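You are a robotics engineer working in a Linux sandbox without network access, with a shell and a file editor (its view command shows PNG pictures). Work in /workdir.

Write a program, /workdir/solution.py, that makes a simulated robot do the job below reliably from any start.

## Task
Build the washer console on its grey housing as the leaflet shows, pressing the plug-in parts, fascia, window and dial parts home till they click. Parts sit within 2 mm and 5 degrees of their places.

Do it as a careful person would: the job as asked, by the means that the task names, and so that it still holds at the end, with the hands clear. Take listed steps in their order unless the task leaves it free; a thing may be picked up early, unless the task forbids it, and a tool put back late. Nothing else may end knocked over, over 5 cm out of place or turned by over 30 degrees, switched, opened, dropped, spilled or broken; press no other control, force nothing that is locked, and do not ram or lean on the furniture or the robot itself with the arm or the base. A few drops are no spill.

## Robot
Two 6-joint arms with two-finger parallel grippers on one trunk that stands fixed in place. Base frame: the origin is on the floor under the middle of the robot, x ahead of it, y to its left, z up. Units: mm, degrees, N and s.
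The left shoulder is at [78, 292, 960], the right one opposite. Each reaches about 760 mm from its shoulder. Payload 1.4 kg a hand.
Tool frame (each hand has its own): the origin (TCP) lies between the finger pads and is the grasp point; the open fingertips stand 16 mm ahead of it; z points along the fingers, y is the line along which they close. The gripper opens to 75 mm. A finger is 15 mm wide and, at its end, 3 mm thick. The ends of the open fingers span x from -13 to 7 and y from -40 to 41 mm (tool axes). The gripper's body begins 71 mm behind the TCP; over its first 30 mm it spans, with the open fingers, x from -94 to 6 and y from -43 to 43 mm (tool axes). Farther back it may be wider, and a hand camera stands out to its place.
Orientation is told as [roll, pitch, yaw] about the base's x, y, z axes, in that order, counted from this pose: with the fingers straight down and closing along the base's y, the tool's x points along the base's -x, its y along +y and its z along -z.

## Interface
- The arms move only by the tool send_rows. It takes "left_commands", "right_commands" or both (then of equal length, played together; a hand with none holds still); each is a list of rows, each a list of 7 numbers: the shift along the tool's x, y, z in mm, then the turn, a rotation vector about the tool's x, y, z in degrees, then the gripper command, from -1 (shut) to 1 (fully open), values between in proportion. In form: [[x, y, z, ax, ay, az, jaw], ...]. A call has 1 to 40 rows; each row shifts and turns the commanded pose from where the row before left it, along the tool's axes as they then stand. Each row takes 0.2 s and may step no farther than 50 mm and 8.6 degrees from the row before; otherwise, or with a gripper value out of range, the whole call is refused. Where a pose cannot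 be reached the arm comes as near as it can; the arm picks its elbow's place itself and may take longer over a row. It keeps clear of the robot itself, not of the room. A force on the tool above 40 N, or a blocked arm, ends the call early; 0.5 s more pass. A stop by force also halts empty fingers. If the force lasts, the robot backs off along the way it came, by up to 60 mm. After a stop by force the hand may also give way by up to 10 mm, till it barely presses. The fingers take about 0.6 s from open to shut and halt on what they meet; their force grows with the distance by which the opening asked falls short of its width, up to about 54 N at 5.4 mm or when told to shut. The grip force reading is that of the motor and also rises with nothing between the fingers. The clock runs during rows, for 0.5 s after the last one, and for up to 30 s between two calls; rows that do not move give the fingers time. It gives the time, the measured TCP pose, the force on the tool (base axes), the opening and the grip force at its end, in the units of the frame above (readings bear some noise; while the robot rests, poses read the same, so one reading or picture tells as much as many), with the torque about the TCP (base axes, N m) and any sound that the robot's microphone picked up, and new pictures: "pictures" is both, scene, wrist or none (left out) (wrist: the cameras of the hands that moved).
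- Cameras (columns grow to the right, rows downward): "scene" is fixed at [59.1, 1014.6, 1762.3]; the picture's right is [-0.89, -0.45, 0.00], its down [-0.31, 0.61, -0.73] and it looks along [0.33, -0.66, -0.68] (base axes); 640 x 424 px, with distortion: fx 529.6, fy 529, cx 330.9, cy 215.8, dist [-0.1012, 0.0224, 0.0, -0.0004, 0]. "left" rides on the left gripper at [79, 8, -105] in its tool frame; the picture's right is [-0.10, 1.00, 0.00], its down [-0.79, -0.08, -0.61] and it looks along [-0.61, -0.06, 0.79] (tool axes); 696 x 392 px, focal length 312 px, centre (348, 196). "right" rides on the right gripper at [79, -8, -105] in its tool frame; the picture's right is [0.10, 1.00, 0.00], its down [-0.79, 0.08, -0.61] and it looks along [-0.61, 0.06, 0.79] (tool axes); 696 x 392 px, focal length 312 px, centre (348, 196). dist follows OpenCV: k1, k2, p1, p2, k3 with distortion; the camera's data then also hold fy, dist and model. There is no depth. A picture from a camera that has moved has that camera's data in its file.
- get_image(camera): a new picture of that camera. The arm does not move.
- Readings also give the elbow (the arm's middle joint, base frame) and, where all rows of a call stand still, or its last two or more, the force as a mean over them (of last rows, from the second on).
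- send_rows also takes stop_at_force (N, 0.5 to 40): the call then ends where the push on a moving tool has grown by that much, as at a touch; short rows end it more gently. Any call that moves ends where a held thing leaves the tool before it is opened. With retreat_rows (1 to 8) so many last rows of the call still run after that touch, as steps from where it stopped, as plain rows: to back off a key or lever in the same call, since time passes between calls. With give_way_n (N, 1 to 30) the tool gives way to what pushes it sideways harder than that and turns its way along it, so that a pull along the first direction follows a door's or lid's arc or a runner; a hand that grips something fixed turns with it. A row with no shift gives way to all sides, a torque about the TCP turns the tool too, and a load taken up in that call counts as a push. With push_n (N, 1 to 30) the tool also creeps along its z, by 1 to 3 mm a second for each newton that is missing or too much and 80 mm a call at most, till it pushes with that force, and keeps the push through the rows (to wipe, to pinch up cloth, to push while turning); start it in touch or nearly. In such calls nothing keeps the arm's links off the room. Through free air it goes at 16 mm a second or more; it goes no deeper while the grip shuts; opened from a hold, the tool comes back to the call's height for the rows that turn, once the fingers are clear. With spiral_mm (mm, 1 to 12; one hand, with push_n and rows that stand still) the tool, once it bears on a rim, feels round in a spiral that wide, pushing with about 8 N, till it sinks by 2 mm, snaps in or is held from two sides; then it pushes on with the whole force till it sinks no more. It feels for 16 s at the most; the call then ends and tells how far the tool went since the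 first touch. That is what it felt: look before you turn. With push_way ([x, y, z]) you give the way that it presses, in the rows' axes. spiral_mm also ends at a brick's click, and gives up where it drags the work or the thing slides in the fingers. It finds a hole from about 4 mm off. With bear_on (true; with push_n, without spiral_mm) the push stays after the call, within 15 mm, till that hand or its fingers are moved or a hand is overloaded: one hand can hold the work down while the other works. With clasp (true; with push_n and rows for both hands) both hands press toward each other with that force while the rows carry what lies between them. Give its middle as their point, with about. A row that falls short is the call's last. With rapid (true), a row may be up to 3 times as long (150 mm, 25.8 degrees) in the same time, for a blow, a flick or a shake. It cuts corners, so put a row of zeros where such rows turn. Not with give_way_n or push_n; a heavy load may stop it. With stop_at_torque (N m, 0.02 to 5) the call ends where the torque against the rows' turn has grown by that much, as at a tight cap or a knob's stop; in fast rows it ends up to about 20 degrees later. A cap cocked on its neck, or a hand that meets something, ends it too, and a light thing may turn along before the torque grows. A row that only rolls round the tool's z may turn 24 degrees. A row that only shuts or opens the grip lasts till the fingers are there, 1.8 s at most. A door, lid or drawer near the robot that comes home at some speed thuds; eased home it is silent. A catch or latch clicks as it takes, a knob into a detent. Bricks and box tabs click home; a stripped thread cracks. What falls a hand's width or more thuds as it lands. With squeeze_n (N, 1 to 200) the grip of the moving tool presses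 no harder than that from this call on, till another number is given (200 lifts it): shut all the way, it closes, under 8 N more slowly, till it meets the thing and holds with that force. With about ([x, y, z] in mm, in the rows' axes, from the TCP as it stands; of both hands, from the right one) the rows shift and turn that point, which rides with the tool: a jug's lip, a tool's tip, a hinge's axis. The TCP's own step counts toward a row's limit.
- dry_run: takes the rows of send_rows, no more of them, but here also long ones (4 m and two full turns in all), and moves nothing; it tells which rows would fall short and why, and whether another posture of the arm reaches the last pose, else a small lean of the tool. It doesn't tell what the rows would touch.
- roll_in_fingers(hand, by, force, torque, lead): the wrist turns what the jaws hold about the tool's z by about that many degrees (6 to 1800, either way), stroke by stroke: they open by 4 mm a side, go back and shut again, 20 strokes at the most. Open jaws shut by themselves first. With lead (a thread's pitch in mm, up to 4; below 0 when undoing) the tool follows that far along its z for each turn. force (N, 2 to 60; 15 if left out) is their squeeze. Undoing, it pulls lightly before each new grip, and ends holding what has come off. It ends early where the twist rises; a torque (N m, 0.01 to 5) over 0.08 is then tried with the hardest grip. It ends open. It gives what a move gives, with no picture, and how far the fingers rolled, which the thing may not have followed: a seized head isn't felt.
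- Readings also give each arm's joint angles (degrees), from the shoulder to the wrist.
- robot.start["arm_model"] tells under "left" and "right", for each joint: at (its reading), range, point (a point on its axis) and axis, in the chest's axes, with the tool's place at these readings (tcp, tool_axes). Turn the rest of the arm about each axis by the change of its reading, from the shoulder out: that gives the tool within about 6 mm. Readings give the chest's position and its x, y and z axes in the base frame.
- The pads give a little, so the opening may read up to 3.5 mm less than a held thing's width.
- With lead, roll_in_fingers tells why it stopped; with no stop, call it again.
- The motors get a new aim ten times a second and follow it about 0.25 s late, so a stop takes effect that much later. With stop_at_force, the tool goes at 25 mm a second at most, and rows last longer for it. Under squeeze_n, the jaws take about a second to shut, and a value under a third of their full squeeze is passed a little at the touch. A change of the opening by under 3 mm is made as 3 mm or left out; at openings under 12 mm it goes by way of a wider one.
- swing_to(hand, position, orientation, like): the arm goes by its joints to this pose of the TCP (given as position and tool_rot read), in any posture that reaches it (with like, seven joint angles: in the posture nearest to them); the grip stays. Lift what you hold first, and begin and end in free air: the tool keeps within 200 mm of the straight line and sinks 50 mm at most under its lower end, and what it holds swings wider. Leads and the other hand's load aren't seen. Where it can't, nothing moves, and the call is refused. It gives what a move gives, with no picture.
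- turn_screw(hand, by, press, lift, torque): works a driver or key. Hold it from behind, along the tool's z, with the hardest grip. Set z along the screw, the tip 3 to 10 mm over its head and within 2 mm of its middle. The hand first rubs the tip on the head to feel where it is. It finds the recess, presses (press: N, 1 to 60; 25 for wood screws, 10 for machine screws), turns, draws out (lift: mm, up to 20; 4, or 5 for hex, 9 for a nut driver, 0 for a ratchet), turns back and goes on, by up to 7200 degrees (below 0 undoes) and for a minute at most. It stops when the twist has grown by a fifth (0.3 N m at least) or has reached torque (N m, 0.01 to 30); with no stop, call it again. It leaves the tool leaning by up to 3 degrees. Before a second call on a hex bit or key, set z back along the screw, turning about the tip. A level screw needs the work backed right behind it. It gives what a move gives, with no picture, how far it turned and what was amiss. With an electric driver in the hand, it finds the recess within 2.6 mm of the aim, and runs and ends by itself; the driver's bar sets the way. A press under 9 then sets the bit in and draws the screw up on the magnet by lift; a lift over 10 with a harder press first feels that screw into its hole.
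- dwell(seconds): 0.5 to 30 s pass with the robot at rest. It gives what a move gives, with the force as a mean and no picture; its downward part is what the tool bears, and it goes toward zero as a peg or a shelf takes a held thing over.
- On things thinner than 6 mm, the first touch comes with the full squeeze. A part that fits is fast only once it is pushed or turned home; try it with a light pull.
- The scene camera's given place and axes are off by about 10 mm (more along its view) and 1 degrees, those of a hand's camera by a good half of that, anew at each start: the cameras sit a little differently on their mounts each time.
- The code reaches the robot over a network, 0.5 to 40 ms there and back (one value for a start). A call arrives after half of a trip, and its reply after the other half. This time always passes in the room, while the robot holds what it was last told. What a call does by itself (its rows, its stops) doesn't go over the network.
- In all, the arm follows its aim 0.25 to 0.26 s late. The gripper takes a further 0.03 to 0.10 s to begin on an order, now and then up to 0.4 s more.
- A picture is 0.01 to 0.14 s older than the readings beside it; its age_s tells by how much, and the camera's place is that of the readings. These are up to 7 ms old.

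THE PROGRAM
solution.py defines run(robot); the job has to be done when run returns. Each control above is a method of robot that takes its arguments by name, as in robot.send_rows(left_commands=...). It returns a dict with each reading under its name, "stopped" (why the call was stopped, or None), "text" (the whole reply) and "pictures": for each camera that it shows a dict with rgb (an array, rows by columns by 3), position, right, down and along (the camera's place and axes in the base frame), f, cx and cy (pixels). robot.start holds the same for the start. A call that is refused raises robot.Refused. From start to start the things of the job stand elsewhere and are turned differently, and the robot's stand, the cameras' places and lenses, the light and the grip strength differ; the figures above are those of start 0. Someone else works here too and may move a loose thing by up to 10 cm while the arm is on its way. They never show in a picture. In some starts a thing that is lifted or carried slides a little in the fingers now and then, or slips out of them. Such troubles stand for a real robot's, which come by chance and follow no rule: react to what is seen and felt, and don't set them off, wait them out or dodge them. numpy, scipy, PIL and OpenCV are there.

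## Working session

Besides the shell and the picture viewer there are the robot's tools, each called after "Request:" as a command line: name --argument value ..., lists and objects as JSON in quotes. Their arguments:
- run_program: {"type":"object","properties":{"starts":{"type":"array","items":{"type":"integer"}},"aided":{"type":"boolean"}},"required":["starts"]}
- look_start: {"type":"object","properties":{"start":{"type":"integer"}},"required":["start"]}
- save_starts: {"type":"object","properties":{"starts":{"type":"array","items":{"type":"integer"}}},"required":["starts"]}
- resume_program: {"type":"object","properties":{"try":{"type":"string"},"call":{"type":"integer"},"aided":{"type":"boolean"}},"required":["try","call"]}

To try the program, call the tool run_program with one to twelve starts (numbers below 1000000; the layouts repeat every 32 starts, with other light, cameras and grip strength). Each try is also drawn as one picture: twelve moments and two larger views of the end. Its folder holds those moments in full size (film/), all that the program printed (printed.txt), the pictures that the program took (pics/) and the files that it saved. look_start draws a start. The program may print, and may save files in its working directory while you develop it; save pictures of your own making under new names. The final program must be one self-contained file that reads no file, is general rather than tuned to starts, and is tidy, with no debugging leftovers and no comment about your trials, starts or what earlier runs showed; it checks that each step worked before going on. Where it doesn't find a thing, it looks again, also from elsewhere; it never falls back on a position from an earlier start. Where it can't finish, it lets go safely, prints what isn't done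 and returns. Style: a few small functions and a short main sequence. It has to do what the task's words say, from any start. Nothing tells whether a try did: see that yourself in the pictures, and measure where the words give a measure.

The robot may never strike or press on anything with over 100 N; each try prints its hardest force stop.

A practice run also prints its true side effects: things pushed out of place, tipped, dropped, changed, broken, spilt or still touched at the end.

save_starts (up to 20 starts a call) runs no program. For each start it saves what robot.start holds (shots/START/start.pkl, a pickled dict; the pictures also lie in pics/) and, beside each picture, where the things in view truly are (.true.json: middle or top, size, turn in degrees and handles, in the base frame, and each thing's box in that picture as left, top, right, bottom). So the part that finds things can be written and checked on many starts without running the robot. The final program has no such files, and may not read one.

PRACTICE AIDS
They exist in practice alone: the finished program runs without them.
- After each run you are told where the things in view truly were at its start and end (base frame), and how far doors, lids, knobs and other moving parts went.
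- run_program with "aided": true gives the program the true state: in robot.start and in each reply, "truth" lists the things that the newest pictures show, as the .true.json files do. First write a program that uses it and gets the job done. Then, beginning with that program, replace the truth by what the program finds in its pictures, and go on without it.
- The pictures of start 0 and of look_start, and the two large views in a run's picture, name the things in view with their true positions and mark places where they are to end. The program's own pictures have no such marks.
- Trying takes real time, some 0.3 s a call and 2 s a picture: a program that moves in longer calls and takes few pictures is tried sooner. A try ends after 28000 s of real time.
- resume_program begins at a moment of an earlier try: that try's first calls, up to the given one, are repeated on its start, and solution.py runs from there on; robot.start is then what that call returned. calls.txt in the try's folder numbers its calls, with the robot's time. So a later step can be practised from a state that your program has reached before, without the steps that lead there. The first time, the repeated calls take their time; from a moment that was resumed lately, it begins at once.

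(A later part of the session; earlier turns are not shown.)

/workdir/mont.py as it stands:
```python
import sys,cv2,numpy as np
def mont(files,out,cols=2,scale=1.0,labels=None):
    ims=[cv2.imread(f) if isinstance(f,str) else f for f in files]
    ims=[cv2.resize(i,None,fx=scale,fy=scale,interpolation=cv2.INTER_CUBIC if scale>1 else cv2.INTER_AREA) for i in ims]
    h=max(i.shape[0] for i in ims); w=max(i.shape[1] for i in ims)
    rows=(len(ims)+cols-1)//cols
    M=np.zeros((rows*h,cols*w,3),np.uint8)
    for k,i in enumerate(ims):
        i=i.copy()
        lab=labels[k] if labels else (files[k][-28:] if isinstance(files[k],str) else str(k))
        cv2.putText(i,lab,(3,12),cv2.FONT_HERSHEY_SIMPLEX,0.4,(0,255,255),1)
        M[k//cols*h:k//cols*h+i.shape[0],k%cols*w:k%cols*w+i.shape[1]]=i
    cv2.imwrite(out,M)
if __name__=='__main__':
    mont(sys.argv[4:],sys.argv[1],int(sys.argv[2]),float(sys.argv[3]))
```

View /workdir/v/a.png

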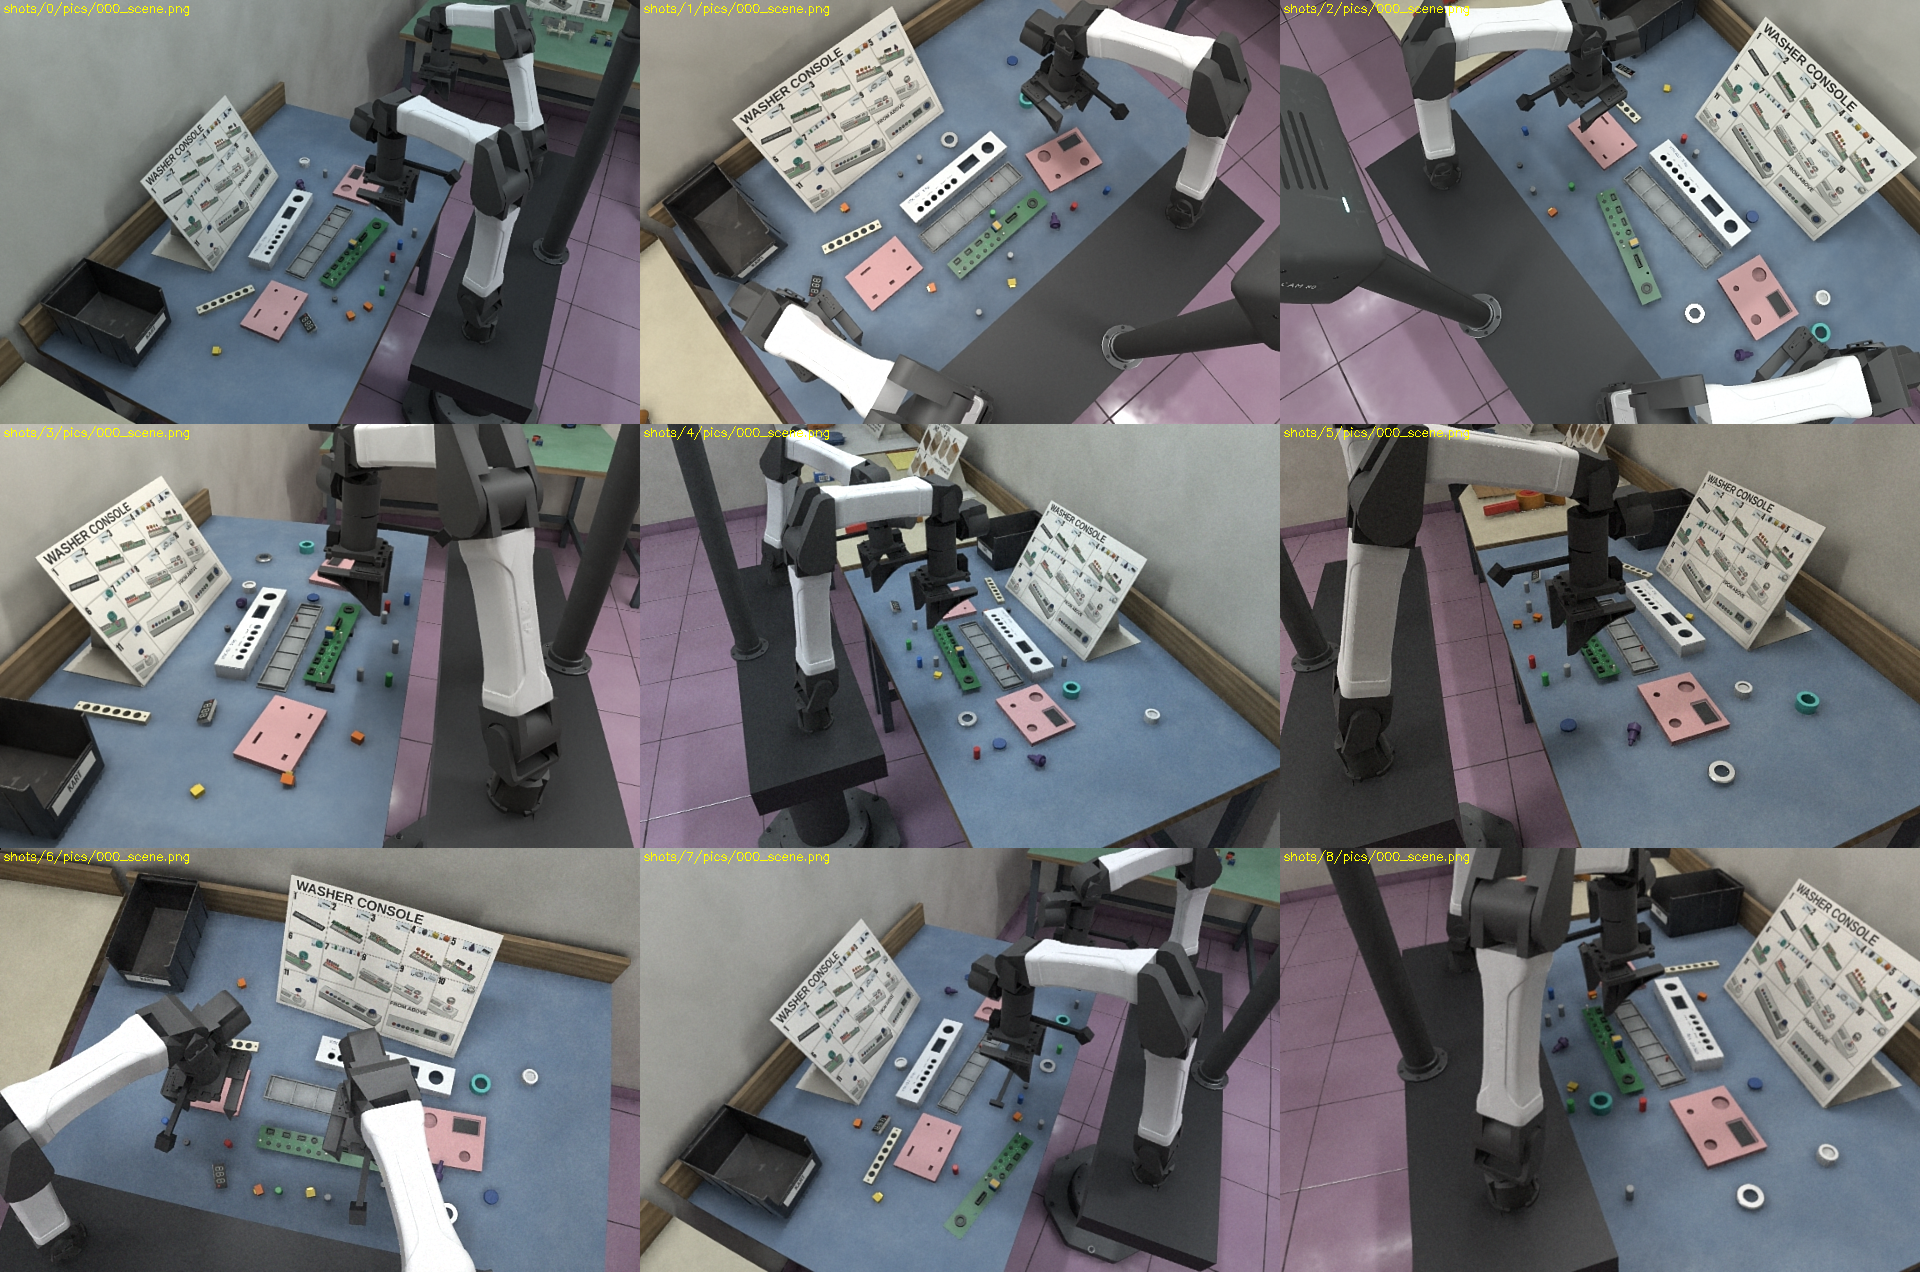

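View /workdir/v/b.png

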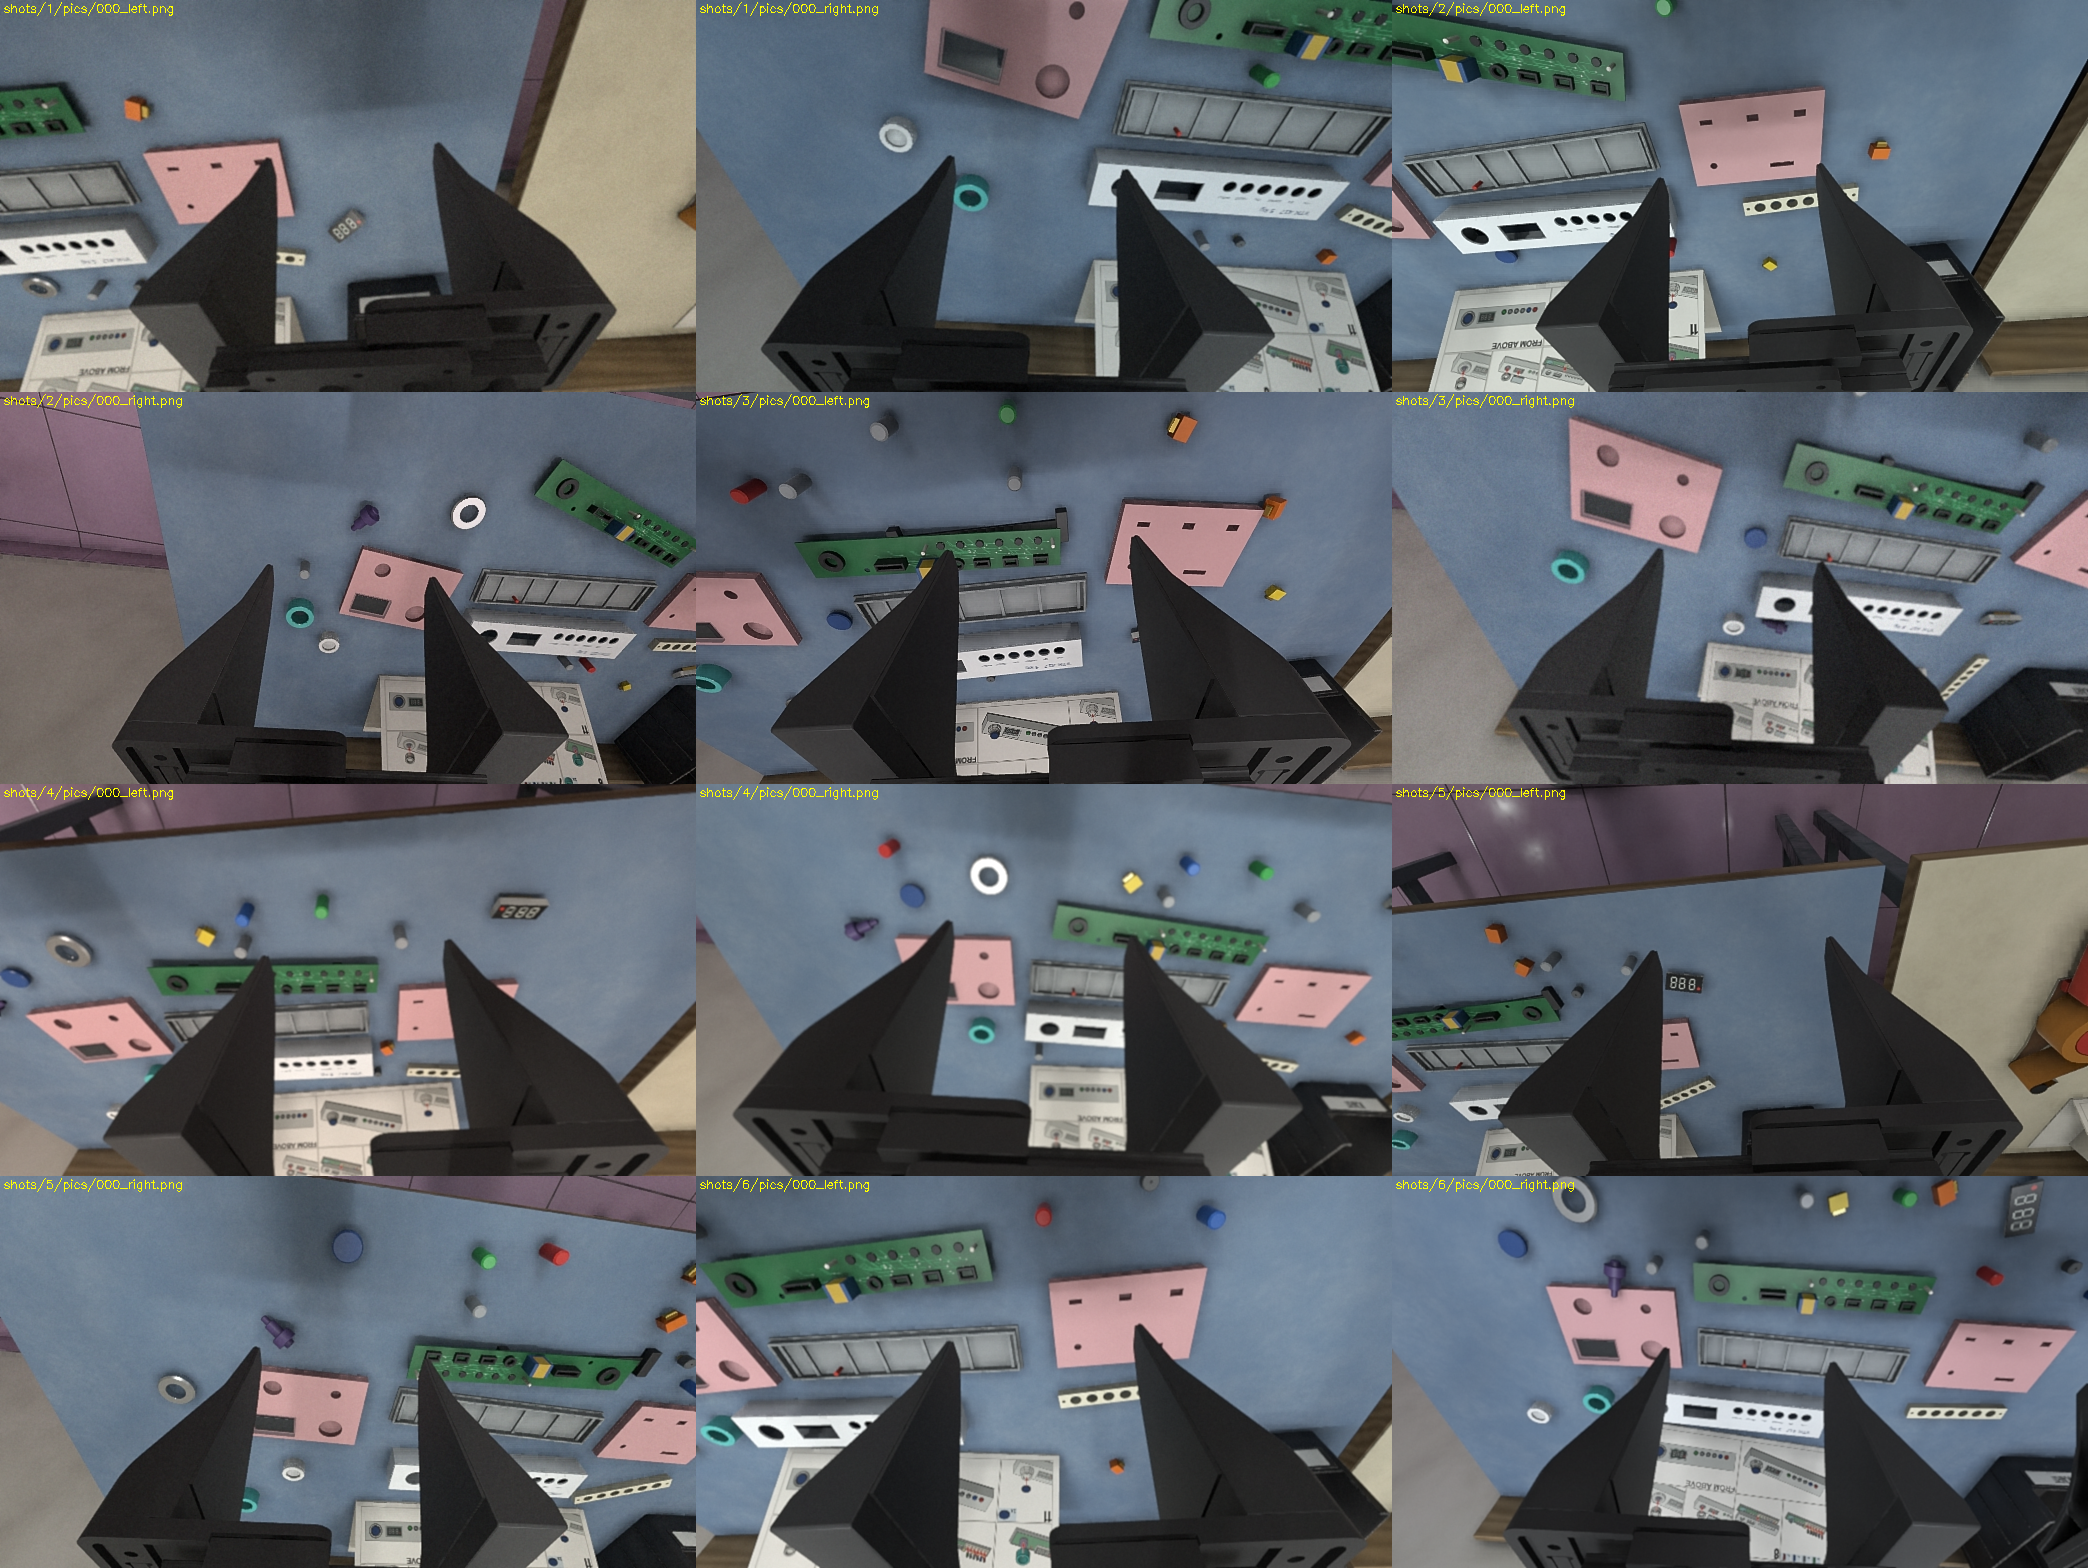

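```bash
cd /workdir; cat > lst.py <<'E'
import json,sys,glob
def things(s):
    out={}
    for c in ['scene','left','right']:
        for t in json.load(open(f'shots/{s}/pics/000_{c}.true.json'))['things']:
            out[(t['name'],tuple(t['centre']))]=t
    return list(out.values())
if __name__=='__main__':
  for s in sys.argv[1:]:
    print('==',s)
    for t in things(s):
        print(' ',t['name'],t['centre'],t['size'],t['yaw'],t['tilt'],t['foot_top_z'],{k:v for k,v in t.items() if k not in('name','centre','size','yaw','tilt','foot_top_z','box')} or '')
E
python3 lst.py 1 2 3 5 7
```

```text
== 1
  console housing [410.0, 0.0, 749.0] [294.0, 60.0, 18.0] -90.0 0 [740.0, 758.0] 
  circuit board [315.0, 0.0, 763.0] [281.0, 47.0, 22.0] -90.0 0 [752.0, 774.0] 
  key frame [540.0, 266.0, 746.0] [147.0, 22.0, 12.0] -105.0 0 [740.0, 752.0] 
  red push key [243.0, -179.0, 755.0] [14.0, 14.0, 30.0] 113.0 0 [740.0, 770.0] 
  blue push key [218.0, -269.0, 755.0] [14.0, 14.0, 30.0] -95.0 0 [740.0, 770.0] 
  grey push key [586.0, 17.0, 755.0] [14.0, 14.0, 30.0] -54.0 0 [740.0, 770.0] 
  grey push key [207.0, 159.0, 755.0] [14.0, 14.0, 30.0] 65.0 0 [740.0, 770.0] 
  grey push key [255.0, 19.0, 755.0] [14.0, 14.0, 30.0] -30.0 0 [740.0, 770.0] 
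  green push key [359.0, -21.0, 755.0] [14.0, 14.0, 30.0] 96.0 0 [740.0, 770.0] 
  light ring [534.0, -303.0, 751.0] [42.0, 40.0, 22.0] 24.0 0 [740.0, 762.0] 
  console fascia [490.0, -14.0, 756.0] [294.0, 60.0, 33.0] -89.0 0 [740.0, 773.0] 
  relay [611.0, 236.0, 747.0] [19.0, 15.0, 20.0] -3.0 90 [740.0, 755.0] 
  relay [321.0, 203.0, 747.0] [19.0, 15.0, 20.0] -22.0 90 [740.0, 755.0] 
  film capacitor [207.0, 57.0, 745.0] [18.0, 11.0, 20.0] 56.0 90 [740.0, 751.0] 
  buzzer [588.0, 78.0, 748.0] [14.0, 14.0, 16.0] -117.0 0 [740.0, 756.0] 
  time display [502.0, 404.0, 746.0] [50.0, 24.0, 16.0] -48.0 22 [734.0, 757.0] 
== 2
  console housing [423.0, -53.0, 749.0] [294.0, 60.0, 18.0] -88.0 0 [740.0, 758.0] 
  circuit board [297.0, -45.0, 763.0] [281.0, 47.0, 22.0] -106.0 0 [752.0, 774.0] 
  key frame [513.0, 264.0, 746.0] [147.0, 22.0, 12.0] -86.0 0 [740.0, 752.0] 
  red push key [572.0, 80.0, 755.0] [14.0, 14.0, 30.0] 89.0 0 [740.0, 770.0] 
  blue push key [277.0, 339.0, 755.0] [14.0, 14.0, 30.0] 57.0 0 [740.0, 770.0] 
  grey push key [569.0, 31.0, 755.0] [14.0, 14.0, 30.0] 118.0 0 [740.0, 770.0] 
  grey push key [422.0, -462.0, 755.0] [14.0, 14.0, 30.0] 143.0 0 [740.0, 770.0] 
  grey push key [201.0, 195.0, 755.0] [14.0, 14.0, 30.0] 119.0 0 [740.0, 770.0] 
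  green push key [280.0, 147.0, 755.0] [14.0, 14.0, 30.0] -112.0 0 [740.0, 770.0] 
  light ring [504.0, -463.0, 751.0] [42.0, 40.0, 22.0] 0.0 0 [740.0, 762.0] 
  console fascia [505.0, -50.0, 756.0] [294.0, 60.0, 33.0] -90.0 0 [740.0, 773.0] 
  relay [207.0, 127.0, 747.0] [19.0, 15.0, 20.0] 3.0 90 [740.0, 755.0] 
  relay [446.0, 356.0, 747.0] [19.0, 15.0, 20.0] 84.0 90 [740.0, 755.0] 
  film capacitor [638.0, 218.0, 745.0] [18.0, 11.0, 20.0] -140.0 90 [740.0, 751.0] 
  buzzer [214.0, 273.0, 748.0] [14.0, 14.0, 16.0] -145.0 0 [740.0, 756.0] 
  time display [583.0, 328.0, 746.0] [50.0, 24.0, 16.0] 109.0 22 [734.0, 757.0] 
== 3
  console housing [465.0, -86.0, 749.0] [294.0, 60.0, 18.0] -91.0 0 [740.0, 758.0] 
  circuit board [379.0, -108.0, 763.0] [281.0, 47.0, 22.0] -95.0 0 [752.0, 774.0] 
  key frame [730.0, 189.0, 746.0] [147.0, 22.0, 12.0] -179.0 0 [740.0, 752.0] 
  red push key [286.0, -251.0, 755.0] [14.0, 14.0, 30.0] -63.0 0 [740.0, 770.0] 
  blue push key [245.0, -295.0, 755.0] [14.0, 14.0, 30.0] -63.0 0 [740.0, 770.0] 
  grey push key [251.0, -105.0, 755.0] [14.0, 14.0, 30.0] -14.0 0 [740.0, 770.0] 
  grey push key [287.0, -206.0, 755.0] [14.0, 14.0, 30.0] 30.0 0 [740.0, 770.0] 
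  grey push key [307.0, -5.0, 755.0] [14.0, 14.0, 30.0] 93.0 0 [740.0, 770.0] 
  green push key [251.0, -1.0, 755.0] [14.0, 14.0, 30.0] 44.0 0 [740.0, 770.0] 
  light ring [546.0, -511.0, 751.0] [42.0, 40.0, 22.0] -79.0 0 [740.0, 762.0] 
  console fascia [555.0, -100.0, 756.0] [294.0, 60.0, 33.0] -90.0 0 [740.0, 773.0] 
  relay [375.0, 257.0, 752.0] [19.0, 15.0, 20.0] 175.0 122 [740.0, 763.0] 
  relay [283.0, 147.0, 747.0] [19.0, 15.0, 20.0] 156.0 90 [740.0, 755.0] 
  film capacitor [508.0, 308.0, 745.0] [18.0, 11.0, 20.0] -121.0 90 [740.0, 751.0] 
  buzzer [618.0, -98.0, 748.0] [14.0, 14.0, 16.0] 34.0 0 [740.0, 756.0] 
  time display [559.0, 147.0, 746.0] [50.0, 24.0, 16.0] 98.0 22 [734.0, 757.0] 
== 5
  console housing [567.0, 7.0, 749.0] [294.0, 60.0, 18.0] -92.0 0 [740.0, 758.0] 
  circuit board [480.0, 2.0, 762.0] [281.0, 47.0, 22.0] 91.0 2 [745.0, 779.0] 
  key frame [705.0, 286.0, 746.0] [147.0, 22.0, 12.0] -63.0 0 [740.0, 752.0] 
  red push key [347.0, -33.0, 755.0] [14.0, 14.0, 30.0] -73.0 0 [740.0, 770.0] 
  blue push key [482.0, 231.0, 755.0] [14.0, 14.0, 30.0] 137.0 0 [740.0, 770.0] 
  grey push key [391.0, 184.0, 755.0] [14.0, 14.0, 30.0] -56.0 0 [740.0, 770.0] 
  grey push key [407.0, -88.0, 755.0] [14.0, 14.0, 30.0] 46.0 0 [740.0, 770.0] 
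  grey push key [407.0, 283.0, 755.0] [14.0, 14.0, 30.0] -170.0 0 [740.0, 770.0] 
  green push key [359.0, -98.0, 755.0] [14.0, 14.0, 30.0] 139.0 0 [740.0, 770.0] 
  light ring [802.0, -349.0, 751.0] [42.0, 40.0, 22.0] -64.0 0 [740.0, 762.0] 
  console fascia [676.0, 26.0, 756.0] [294.0, 60.0, 33.0] -88.0 0 [740.0, 773.0] 
  relay [399.0, 137.0, 747.0] [19.0, 15.0, 20.0] 137.0 90 [740.0, 755.0] 
  relay [348.0, 127.0, 747.0] [19.0, 15.0, 20.0] 164.0 90 [740.0, 755.0] 
  film capacitor [741.0, 1.0, 745.0] [18.0, 11.0, 20.0] -140.0 90 [740.0, 751.0] 
  buzzer [447.0, 194.0, 748.0] [14.0, 14.0, 16.0] 173.0 0 [740.0, 756.0] 
  time display [448.0, 346.0, 746.0] [50.0, 24.0, 16.0] -104.0 22 [734.0, 757.0] 
== 7
  console housing [513.0, 109.0, 749.0] [294.0, 60.0, 18.0] -94.0 0 [740.0, 758.0] 
  circuit board [355.0, 386.0, 751.0] [281.0, 47.0, 22.0] 75.0 0 [740.0, 762.0] 
  key frame [607.0, 423.0, 746.0] [147.0, 22.0, 12.0] -89.0 0 [740.0, 752.0] 
  red push key [437.0, 395.0, 755.0] [14.0, 14.0, 30.0] 162.0 0 [740.0, 770.0] 
  blue push key [363.0, 160.0, 755.0] [14.0, 14.0, 30.0] -161.0 0 [740.0, 770.0] 
  grey push key [294.0, 212.0, 755.0] [14.0, 14.0, 30.0] -40.0 0 [740.0, 770.0] 
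  grey push key [312.0, -239.0, 755.0] [14.0, 14.0, 30.0] 85.0 0 [740.0, 770.0] 
  grey push key [405.0, -123.0, 755.0] [14.0, 14.0, 30.0] -79.0 0 [740.0, 770.0] 
  green push key [315.0, -39.0, 755.0] [14.0, 14.0, 30.0] 167.0 0 [740.0, 770.0] 
  light ring [334.0, -151.0, 751.0] [42.0, 40.0, 22.0] 95.0 0 [740.0, 762.0] 
  console fascia [623.0, 132.0, 756.0] [294.0, 60.0, 33.0] -89.0 0 [740.0, 773.0] 
  relay [710.0, 375.0, 747.0] [19.0, 15.0, 20.0] -77.0 90 [740.0, 755.0] 
  relay [352.0, 209.0, 747.0] [19.0, 15.0, 20.0] 72.0 90 [740.0, 755.0] 
  film capacitor [567.0, 514.0, 745.0] [18.0, 11.0, 20.0] 162.0 90 [740.0, 751.0] 
  buzzer [363.0, 114.0, 748.0] [14.0, 14.0, 16.0] -131.0 0 [740.0, 756.0] 
  time display [652.0, 354.0, 746.0] [50.0, 24.0, 16.0] 87.0 22 [734.0, 757.0] 
```

Request:
save_starts --starts '[16,17,18,19,20,21,22,23,24,25,26,27,28,29,30,31]'

```text
shots/16: start.pkl, pics/000_scene.true.json, pics/000_right.true.json, pics/000_left.true.json
shots/17: start.pkl, pics/000_scene.true.json, pics/000_right.true.json, pics/000_left.true.json
shots/18: start.pkl, pics/000_scene.true.json, pics/000_right.true.json, pics/000_left.true.json
shots/19: start.pkl, pics/000_scene.true.json, pics/000_right.true.json, pics/000_left.true.json
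shots/20: start.pkl, pics/000_scene.true.json, pics/000_right.true.json, pics/000_left.true.json
shots/21: start.pkl, pics/000_scene.true.json, pics/000_right.true.json, pics/000_left.true.json
shots/22: start.pkl, pics/000_scene.true.json, pics/000_right.true.json, pics/000_left.true.json
shots/23: start.pkl, pics/000_scene.true.json, pics/000_right.true.json, pics/000_left.true.json
shots/24: start.pkl, pics/000_scene.true.json, pics/000_right.true.json, pics/000_left.true.json
shots/25: start.pkl, pics/000_scene.true.json, pics/000_right.true.json, pics/000_left.true.json
shots/26: start.pkl, pics/000_scene.true.json, pics/000_right.true.json, pics/000_left.true.json
shots/27: start.pkl, pics/000_scene.true.json, pics/000_right.true.json, pics/000_left.true.json
shots/28: start.pkl, pics/000_scene.true.json, pics/000_right.true.json, pics/000_left.true.json
shots/29: start.pkl, pics/000_scene.true.json, pics/000_right.true.json, pics/000_left.true.json
shots/30: start.pkl, pics/000_scene.true.json, pics/000_right.true.json, pics/000_left.true.json
shots/31: start.pkl, pics/000_scene.true.json, pics/000_right.true.json, pics/000_left.true.json
```

```bash
cd /workdir; cat > geo.py <<'E'
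import json,cv2,numpy as np
def cam(f):
    d=json.load(open(f.replace('.png','.json')))
    return {k:(np.array(v) if isinstance(v,list) else v) for k,v in d.items()}
def ray(c,uv):
    K=np.array([[c['f'],0,c['cx']],[0,c.get('fy',c['f']),c['cy']],[0,0,1]])
    n=cv2.undistortPoints(np.array(uv,float).reshape(-1,1,2),K,np.array(c.get('dist',np.zeros(5)),float)).reshape(-1,2)
    return n[:,:1]*c['right']+n[:,1:]*c['down']+c['along']
def onz(c,uv,z):
    r=ray(c,uv); return c['position']+r*((z-c['position'][2])/r[:,2:])
E
python3 -c "
from geo import *
c=cam('shots/1/pics/000_scene.png'); print(c)
print(onz(c,[(170,212),(304,88)],740))
for z in (900,950,1000): print(onz(c,[(92,118),(250,8)],z))
"
python3 - <<'E'
import sys; sys.path.insert(0,'/workdir')
from lst import things
import pickle
for s in range(32):
    T=things(s)
    d=pickle.load(open(f'/workdir/shots/{s}/start.pkl','rb'))
    g=lambda n:[t for t in T if t['name']==n]
    f=lambda t:f"{t['centre']} y{t['yaw']:.0f} t{t['tilt']}"
    print(s,len(T),'H',f(g('console housing')[0]),'B',f(g('circuit board')[0]),'F',f(g('console fascia')[0]),'| tilts',[(t['name'][:5],t['tilt']) for t in T if (t['tilt']!={'relay':90,'film capacitor':90,'time display':22}.get(t['name'],0))], d['pictures']['left']['f'],d['pictures']['right']['f'],d['pictures']['left']['rgb'].shape[:2])
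E
```

```text
{'position': array([  94. ,  251.4, 1839.3]), 'right': array([-0.6802, -0.733 ,  0.    ]), 'down': array([-0.6891,  0.6394, -0.3411]), 'along': array([ 0.25 , -0.232, -0.94 ]), 'f': 473.1, 'cx': 330.9, 'cy': 215.8, 'fy': 472.6, 'dist': array([-0.1012,  0.0224,  0.    , -0.0004,  0.    ]), 'model': 'radial', 'age_s': 0.074}
[[ 668.23321335  268.90965994  740.        ]
 [ 712.71213013 -221.34386316  740.        ]]
[[ 907.01260385  265.38411222  900.        ]
 [ 904.51552944 -215.97939732  900.        ]]
[[ 863.7350246   264.63972213  950.        ]
 [ 861.37087228 -191.10026407  950.        ]]
[[ 820.45744535  263.89533204 1000.        ]
 [ 818.22621511 -166.22113081 1000.        ]]
0 16 H [525.0, 98.0, 749.0] y-92 t0 B [421.0, 101.0, 763.0] y-99 t0 F [639.0, 110.0, 756.0] y-86 t0 | tilts [] 312.3 312.3 (392, 696)
1 16 H [410.0, 0.0, 749.0] y-90 t0 B [315.0, 0.0, 763.0] y-90 t0 F [490.0, -14.0, 756.0] y-89 t0 | tilts [] 312.3 312.3 (392, 696)
2 16 H [423.0, -53.0, 749.0] y-88 t0 B [297.0, -45.0, 763.0] y-106 t0 F [505.0, -50.0, 756.0] y-90 t0 | tilts [] 312.3 312.3 (392, 696)
3 16 H [465.0, -86.0, 749.0] y-91 t0 B [379.0, -108.0, 763.0] y-95 t0 F [555.0, -100.0, 756.0] y-90 t0 | tilts [('relay', 122)] 312.3 312.3 (392, 696)
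4 16 H [525.0, -101.0, 749.0] y-89 t0 B [436.0, -82.0, 763.0] y-93 t0 F [605.0, -100.0, 756.0] y-90 t0 | tilts [] 312.3 312.3 (392, 696)
5 16 H [567.0, 7.0, 749.0] y-92 t0 B [480.0, 2.0, 762.0] y91 t2 F [676.0, 26.0, 756.0] y-88 t0 | tilts [('circu', 2)] 312.3 312.3 (392, 696)
6 16 H [440.0, -101.0, 749.0] y-92 t0 B [337.0, -108.0, 763.0] y-90 t0 F [537.0, -196.0, 756.0] y-94 t0 | tilts [] 312.3 312.3 (392, 696)
7 16 H [513.0, 109.0, 749.0] y-94 t0 B [355.0, 386.0, 751.0] y75 t0 F [623.0, 132.0, 756.0] y-89 t0 | tilts [] 312.3 312.3 (392, 696)
8 16 H [393.0, 52.0, 749.0] y-88 t0 B [315.0, 50.0, 763.0] y-90 t0 F [499.0, 71.0, 756.0] y84 t0 | tilts [('selec', 108)] 312.3 312.3 (392, 696)
9 16 H [405.0, 34.0, 749.0] y-92 t0 B [281.0, 87.0, 763.0] y-94 t0 F [497.0, 63.0, 756.0] y-86 t0 | tilts [('selec', 108)] 312.3 312.3 (392, 696)
10 16 H [459.0, 9.0, 749.0] y-91 t0 B [342.0, 45.0, 763.0] y-73 t0 F [569.0, -7.0, 756.0] y-92 t0 | tilts [('selec', 108)] 312.3 312.3 (392, 696)
11 16 H [412.0, -4.0, 749.0] y-95 t0 B [323.0, 15.0, 763.0] y-93 t0 F [504.0, 1.0, 756.0] y-91 t0 | tilts [] 312.3 312.3 (392, 696)
12 16 H [446.0, 59.0, 749.0] y-86 t0 B [249.0, -174.0, 751.0] y91 t0 F [543.0, 46.0, 756.0] y-90 t0 | tilts [] 312.3 312.3 (392, 696)
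13 16 H [390.0, 22.0, 749.0] y-92 t0 B [287.0, 35.0, 763.0] y-90 t0 F [474.0, -19.0, 756.0] y-90 t0 | tilts [] 312.3 312.3 (392, 696)
14 16 H [450.0, 14.0, 749.0] y-94 t0 B [351.0, -2.0, 763.0] y-92 t0 F [542.0, 5.0, 756.0] y-93 t0 | tilts [] 312.3 312.3 (392, 696)
15 16 H [417.0, -18.0, 749.0] y-85 t0 B [324.0, 60.0, 762.0] y-91 t3 F [510.0, -23.0, 756.0] y-90 t0 | tilts [('circu', 3)] 312.3 312.3 (392, 696)
16 16 H [406.0, 110.0, 749.0] y-88 t0 B [323.0, 103.0, 763.0] y-92 t0 F [497.0, 112.0, 756.0] y-93 t0 | tilts [] 312.3 312.3 (392, 696)
17 16 H [449.0, -22.0, 749.0] y-92 t0 B [338.0, -49.0, 763.0] y-93 t0 F [596.0, 24.0, 756.0] y91 t0 | tilts [] 312.3 312.3 (392, 696)
18 16 H [443.0, -132.0, 749.0] y-89 t0 B [343.0, -163.0, 763.0] y-95 t0 F [523.0, -133.0, 756.0] y-90 t0 | tilts [('buzze', 180)] 312.3 312.3 (392, 696)
19 16 H [449.0, -29.0, 749.0] y-86 t0 B [365.0, -50.0, 763.0] y-90 t0 F [558.0, -57.0, 756.0] y-90 t0 | tilts [] 312.3 312.3 (392, 696)
20 16 H [398.0, -50.0, 749.0] y-89 t0 B [315.0, -50.0, 763.0] y-90 t0 F [547.0, -51.0, 756.0] y-87 t0 | tilts [] 312.3 312.3 (392, 696)
21 16 H [515.0, 109.0, 749.0] y-88 t0 B [372.0, 114.0, 763.0] y-88 t0 F [605.0, 100.0, 756.0] y-90 t0 | tilts [] 312.3 312.3 (392, 696)
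22 16 H [448.0, 68.0, 749.0] y-88 t0 B [354.0, -57.0, 762.0] y-87 t4 F [530.0, 89.0, 756.0] y-91 t0 | tilts [('circu', 4)] 312.3 312.3 (392, 696)
23 16 H [402.0, -70.0, 749.0] y-86 t0 B [314.0, -87.0, 763.0] y-93 t0 F [560.0, 113.0, 756.0] y-98 t0 | tilts [] 312.3 312.3 (392, 696)
24 16 H [461.0, -1.0, 749.0] y-95 t0 B [365.0, 11.0, 763.0] y-85 t0 F [555.0, 0.0, 756.0] y-90 t0 | tilts [] 312.3 312.3 (392, 696)
25 16 H [510.0, -27.0, 749.0] y-90 t0 B [415.0, -48.0, 763.0] y-85 t0 F [595.0, -47.0, 756.0] y-90 t0 | tilts [] 312.3 312.3 (392, 696)
26 16 H [478.0, 121.0, 749.0] y-90 t0 B [378.0, 87.0, 763.0] y-89 t0 F [570.0, 118.0, 756.0] y-93 t0 | tilts [] 312.3 312.3 (392, 696)
27 16 H [420.0, -52.0, 749.0] y-94 t0 B [316.0, -94.0, 763.0] y-89 t0 F [505.0, -50.0, 756.0] y-90 t0 | tilts [('selec', 108)] 312.3 312.3 (392, 696)
28 16 H [410.0, 60.0, 749.0] y-89 t0 B [320.0, 75.0, 763.0] y-87 t0 F [505.0, 50.0, 756.0] y-90 t0 | tilts [] 312.3 312.3 (392, 696)
29 16 H [459.0, -73.0, 749.0] y-88 t0 B [359.0, -52.0, 763.0] y-92 t0 F [576.0, -32.0, 756.0] y-103 t0 | tilts [] 312.3 312.3 (392, 696)
30 16 H [421.0, 17.0, 749.0] y-93 t0 B [315.0, 50.0, 763.0] y-90 t0 F [505.0, 50.0, 756.0] y-90 t0 | tilts [] 312.3 312.3 (392, 696)
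31 16 H [459.0, -103.0, 749.0] y-96 t0 B [350.0, -76.0, 763.0] y-90 t0 F [566.0, -99.0, 756.0] y-88 t0 | tilts [('time ', 90)] 312.3 312.3 (392, 696)
```

```bash
cd /workdir; mkdir -p exp; cat > exp/base.py <<'E'
import numpy as np, cv2, pickle, os, time
from scipy.spatial.transform import Rotation as Rot
R0=np.diag([-1.,1,-1])
def rpy(r,p,y): return Rot.from_euler('xyz',[r,p,y],degrees=True).as_matrix()@R0
def to_rpy(R): return Rot.from_matrix(R@R0).as_euler('xyz',degrees=True)
class Arm:
    def __init__(s,robot,side):
        s.r=robot; s.side=side; s.upd(robot.start); s.cp=s.p.copy(); s.cR=s.R.copy(); s.jaw=s.w/37.5-1
        s.jaw=min(1,s.jaw)
    def upd(s,o):
        s.o=o; s.p=np.array(o[s.side+'_position'],float); s.R=rpy(*o[s.side+'_tool_rot']); s.w=o[s.side+'_grip_width']
        s.F=np.array(o[s.side+'_contact_force']); s.q=np.array(o[s.side+'_joint angles'])
    def rows(s,p,R,step=30,astep=7,jaw=None):
        if jaw is not None: s.jaw=jaw
        p=np.array(p,float)
        rv=Rot.from_matrix(s.cR.T@R).as_rotvec(degrees=True)
        n=int(max(1,np.ceil(np.linalg.norm(p-s.cp)/step),np.ceil(np.linalg.norm(rv)/astep)))
        d=(p-s.cp)/n; out=[]; dR=Rot.from_rotvec(rv/n,degrees=True).as_matrix()
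        for i in range(n):
            out.append([*map(float,s.cR.T@d),*map(float,rv/n),float(s.jaw)]); s.cR=s.cR@dR; s.cp=s.cp+d
        return out
    def send(s,rows,pic='none',**k):
        while rows:
            part,rows=rows[:40],rows[40:]
            o=s.r.send_rows(**{s.side+'_commands':part},pictures=pic if not rows else 'none',**k); s.upd(o)
        return o
    def go(s,p,R,pic='none',step=30,jaw=None,still=0,**k):
        rows=s.rows(p,R,step=step,jaw=jaw)+[[0,0,0,0,0,0,float(s.jaw)]]*still
        o=s.send(rows,pic,**k)
        e=Rot.from_matrix(s.R@s.cR.T).as_rotvec(degrees=True)
        print(s.side,'go',np.round(p,1),np.round(to_rpy(R),1),'err',np.round(s.p-s.cp,1),np.round(e,1),'F',s.F,'w',s.w,'t',o['clock'],o['stopped'] or '')
        return o
E
cat > exp/e1.py <<'E'
def run(robot):
    print(os.getcwd(), os.listdir('.'))
    L=Arm(robot,'left'); R=Arm(robot,'right')
    n=np.array([-0.79,0,0.61]); up=np.array([0.61,0,0.79])
    for A,ys in ((L,(200,110,30)),(R,(-140,-60))):
      for y in ys:
        for h in (60,150,240):
            tgt=np.array([690,y,740])+up*h
            Rt=rpy(0,-30,0)
            d=Rt@np.array([-0.36,0,0.93])
            camp=tgt-d*215
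            p=camp-Rt@np.array([79,0,-105])
            o=A.go(p,Rt,'wrist',still=2)
      print(o['text'])
      A.go([330,330 if A is L else -330,980],rpy(0,0,0))
E
cat exp/base.py exp/e1.py > solution.py
```

```text
(no output)
```

Request:
run_program --starts '[1]' --aided true

```text
start 1: the program ran to its end; ended at 31 s after 17 calls; force stops 0; side effects: none; picture: runs/004_start1/film.png
truly, at the start (base frame, mm): console housing middle [410.0, 0.0, 749.0], turned -90.0 degrees; circuit board middle [315.0, 0.0, 763.0], turned -90.0 degrees; key frame middle [540.0, 266.0, 746.0], turned -105.0 degrees; red push key middle [243.0, -179.0, 755.0], turned 113.0 degrees; blue push key middle [218.0, -269.0, 755.0], turned -95.0 degrees; grey push key middle [586.0, 17.0, 755.0], turned -54.0 degrees; grey push key middle [207.0, 159.0, 755.0], turned 65.0 degrees; grey push key middle [255.0, 19.0, 755.0], turned -30.0 degrees; green push key middle [359.0, -21.0, 755.0], turned 96.0 degrees; light ring middle [534.0, -303.0, 751.0], turned 24.0 degrees; console fascia middle [490.0, -14.0, 756.0], turned -89.0 degrees; relay middle [611.0, 236.0, 747.0], turned -3.0 degrees; relay middle [321.0, 203.0, 747.0], turned -22.0 degrees; film capacitor middle [207.0, 57.0, 745.0], turned 56.0 degrees; buzzer middle [588.0, 78.0, 748.0], turned -117.0 degrees; time display middle [502.0, 404.0, 746.0], turned -48.0 degrees
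truly, at the end (base frame, mm): console housing middle [410.0, 0.0, 749.0], turned -90.0 degrees; circuit board middle [315.0, 0.0, 763.0], turned -90.0 degrees; key frame middle [540.0, 266.0, 746.0], turned -105.0 degrees; red push key middle [243.0, -179.0, 755.0], turned 113.0 degrees; blue push key middle [218.0, -269.0, 755.0], turned -95.0 degrees; grey push key middle [586.0, 17.0, 755.0], turned -54.0 degrees; grey push key middle [207.0, 159.0, 755.0], turned 65.0 degrees; grey push key middle [255.0, 19.0, 755.0], turned -30.0 degrees; green push key middle [359.0, -21.0, 755.0], turned 96.0 degrees; light ring middle [534.0, -303.0, 751.0], turned 24.0 degrees; console fascia middle [488.0, -15.0, 756.0], turned -89.0 degrees; relay middle [611.0, 236.0, 747.0], turned -3.0 degrees; relay middle [321.0, 203.0, 747.0], turned -22.0 degrees; film capacitor middle [207.0, 57.0, 745.0], turned 56.0 degrees; buzzer middle [588.0, 78.0, 748.0], turned -117.0 degrees; time display middle [502.0, 404.0, 746.0], turned -48.0 degrees
7.9, 1024.2]
left hand out of reach, approached as far as the arm can: row 2 (row 2: the arm can't take that pose from this posture; short by 10.0 mm and 0.0 degrees)
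right_position: [363.9, -236.6, 953.0]
right_tool_rot: [0.2, 0.3, -0.2]
right_contact_force: [-0.8, -0.4, 0.3]
right_wrist_torque: [-0.01, -0.01, 0.01]
right_grip_width: 75.0
right_grip_force: 0.1
right_joint angles: [10.2, 18.3, 0.0, 89.4, 72.5, 89.7, 10.4]
right_elbow: [161.0, -281.9, 1211.1]
left joints allow a turn about the tool's z of: [0.0, -90.0]
chest position: [0.0, 0.1, 959.9]
chest axes: [[1.0, 0.0, 0.0], [0.0, 1.0, 0.0], [0.0, 0.0, 1.0]]
left go [330 330 980] [0. 0. 0.] err [ -94.7  -39.5 -154.7] [ 0.1 -3.6  0.2] F [-0.2 -0.5 -1.1] w 75.0 t 18.6 
right go [ 680.5 -140.   870.4] [  0. -30.   0.] err [-75.5 -23.7  33.7] [0.9 5.6 0.1] F [0.1 0.  0.8] w 75.0 t 21.1 
right go [ 735.4 -140.   941.5] [  0. -30.   0.] err [-135.   -24.9  -52.6] [ 0.2  7.7 -0. ] F [-0.4  0.6 -0.6] w 75.0 t 21.8 
right go [ 790.3 -140.  1012.6] [  0. -30.   0.] err [-189.7  -25.1 -121.7] [ 0.2  7.6 -0. ] F [ 0.2 -0.6  0.8] w 75.0 t 22.5 
right go [680.5 -60.  870.4] [  0. -30.   0.] err [-183.8  -37.4  -83.6] [-0.9  3.3 -1.8] F [ 1.4 -3.5  7.5] w 74.6 t 24.9 
right go [735.4 -60.  941.5] [  0. -30.   0.] err [-197.6  -24.  -108.8] [ 0.1  7.1 -0.2] F [-1.2 -0.9  0.1] w 75.0 t 26.4 
right go [ 790.3  -60.  1012.6] [  0. -30.   0.] err [-206.7  -23.9 -134.5] [ 0.6  5.9 -0.1] F [-0.7 -0.1  0.9] w 75.0 t 27.6 
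clock: 27.6
left_position: [235.2, 290.5, 825.2]
left_tool_rot: [0.1, -3.6, 0.3]
left_contact_force: [0.0, 0.0, -0.3]
left_wrist_torque: [-0.01, -0.02, 0.03]
left_grip_width: 75.0
left_grip_force: 0.1
left_joint angles: [2.6, -3.1, 0.0, 145.0, 34.5, 90.3, 2.9]
left_elbow: [66.0, 300.1, 1224.1]
right_position: [583.6, -83.9, 878.1]
right_tool_rot: [0.6, -24.1, -0.4]
right_contact_force: [-0.7, -0.1, 0.9]
right_wrist_torque: [0.02, -0.01, 0.02]
right_grip_width: 75.0
right_grip_force: 0.1
right_joint angles: [23.4, 72.0, 0.0, 14.5, 71.0, 98.9, 21.9]
right_elbow: [309.0, -191.8, 1041.0]
right hand out of reach, approached as far as the arm can: row 3 (row 3: the arm can't take that pose from this posture; short by 30.0 mm and 0.0 degrees)
right joints allow a turn about the tool's z of: [10.0, 0.0]
chest position: [0.0, 0.1, 959.9]
chest axes: [[1.0, 0.0, 0.0], [0.0, 1.0, 0.0], [0.0, 0.0, 1.0]]
right go [ 330 -330  980] [0. 0. 0.] err [-113.3   30.7  -87.8] [ 0.1  1.  -0. ] F [ 0.4  0.5 -0.8] w 75.0 t 31.1
```

```bash
cd /workdir; ls runs/004_start1 runs/004_start1/pics; cat runs/004_start1/calls.txt | head -5; head -20 runs/004_start1/printed.txt; python3 mont.py v/a.png 3 1 $(ls runs/004_start1/pics/*.png | sed -n 1,30p | grep -v 000_ | head -12)
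```

```text
runs/004_start1:
calls.txt
film
film.png
pics
printed.txt
solution.py

runs/004_start1/pics:
000_left.json
000_left.png
000_right.json
000_right.png
000_scene.json
000_scene.png
001_left.json
001_left.png
002_left.json
002_left.png
003_left.json
003_left.png
004_left.json
004_left.png
006_left.json
006_left.png
007_left.json
007_left.png
008_left.json
008_left.png
010_left.json
010_left.png
011_left.json
011_left.png
014_right.json
014_right.png
015_right.json
015_right.png
016_right.json
016_right.png
017_right.json
017_right.png
019_right.json
019_right.png
020_right.json
020_right.png
1 3.6 s send_rows
2 4.3 s send_rows
3 5.0 s send_rows
4 7.3 s send_rows
5 8.9 s send_rows
/workdir/runs/004_start1 ['.link', 'solution.py', 'printed.txt', 'pics']
left go [680.5 200.  870.4] [  0. -30.   0.] err [-45.4  25.1   6.8] [ 0.3  3.5 -0.2] F [-2.   0.5 -0.3] w 75.0 t 3.6 
left go [735.4 200.  941.5] [  0. -30.   0.] err [-100.7   25.3  -64.7] [ 0.3  3.6 -0.2] F [-1.   0.4 -0.1] w 75.0 t 4.3 
left go [ 790.3  200.  1012.6] [  0. -30.   0.] err [-153.6   24.9 -130. ] [ 0.2  2.8 -0.2] F [-0.7 -0.6  0.1] w 75.0 t 5.0 
left go [680.5 110.  870.4] [  0. -30.   0.] err [-145.8   36.6 -111. ] [1.6 0.9 1.3] F [-1.9  3.7  8. ] w 74.6 t 7.3 
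left go [735.4 110.  941.5] [  0. -30.   0.] err [-155.4   23.1 -127.3] [0.2 2.5 0.4] F [-1.   0.5 -0.5] w 75.0 t 8.9 
left go [ 790.3  110.  1012.6] [  0. -30.   0.] err [-171.5   24.8 -157.8] [0.5 3.7 0.4] F [-2.   0.4  0.3] w 75.0 t 10.0 
left go [680.5  30.  870.4] [  0. -30.   0.] err [-148.1   45.5 -111.7] [ 3.  -2.2  2.7] F [-1.5  5.6 13. ] w 74.4 t 12.3 
left go [735.4  30.  941.5] [  0. -30.   0.] err [-170.7   24.8 -144.9] [-0.   2.3  0.3] F [-1.   0.2 -1.5] w 75.0 t 13.9 
left go [ 790.3   30.  1012.6] [  0. -30.   0.] err [-195.6   26.6 -181.3] [0.3 3.  0.4] F [-1.3  0.3  0.4] w 75.0 t 14.8 
clock: 14.8
left_position: [594.7, 56.6, 831.3]
left_tool_rot: [0.4, -27.0, 0.2]
left_contact_force: [-1.3, 0.3, 0.4]
left_wrist_torque: [-0.03, -0.06, 0.0]
left_grip_width: 75.0
left_grip_force: 0.1
left_joint angles: [26.2, 76.0, 0.0, 17.9, 61.7, 102.0, 23.8]
left_elbow: [308.2, 177.9, 1024.2]
left hand out of reach, approached as far as the arm can: row 2 (row 2: the arm can't take that pose from this posture; short by 10.0 mm and 0.0 degrees)
```

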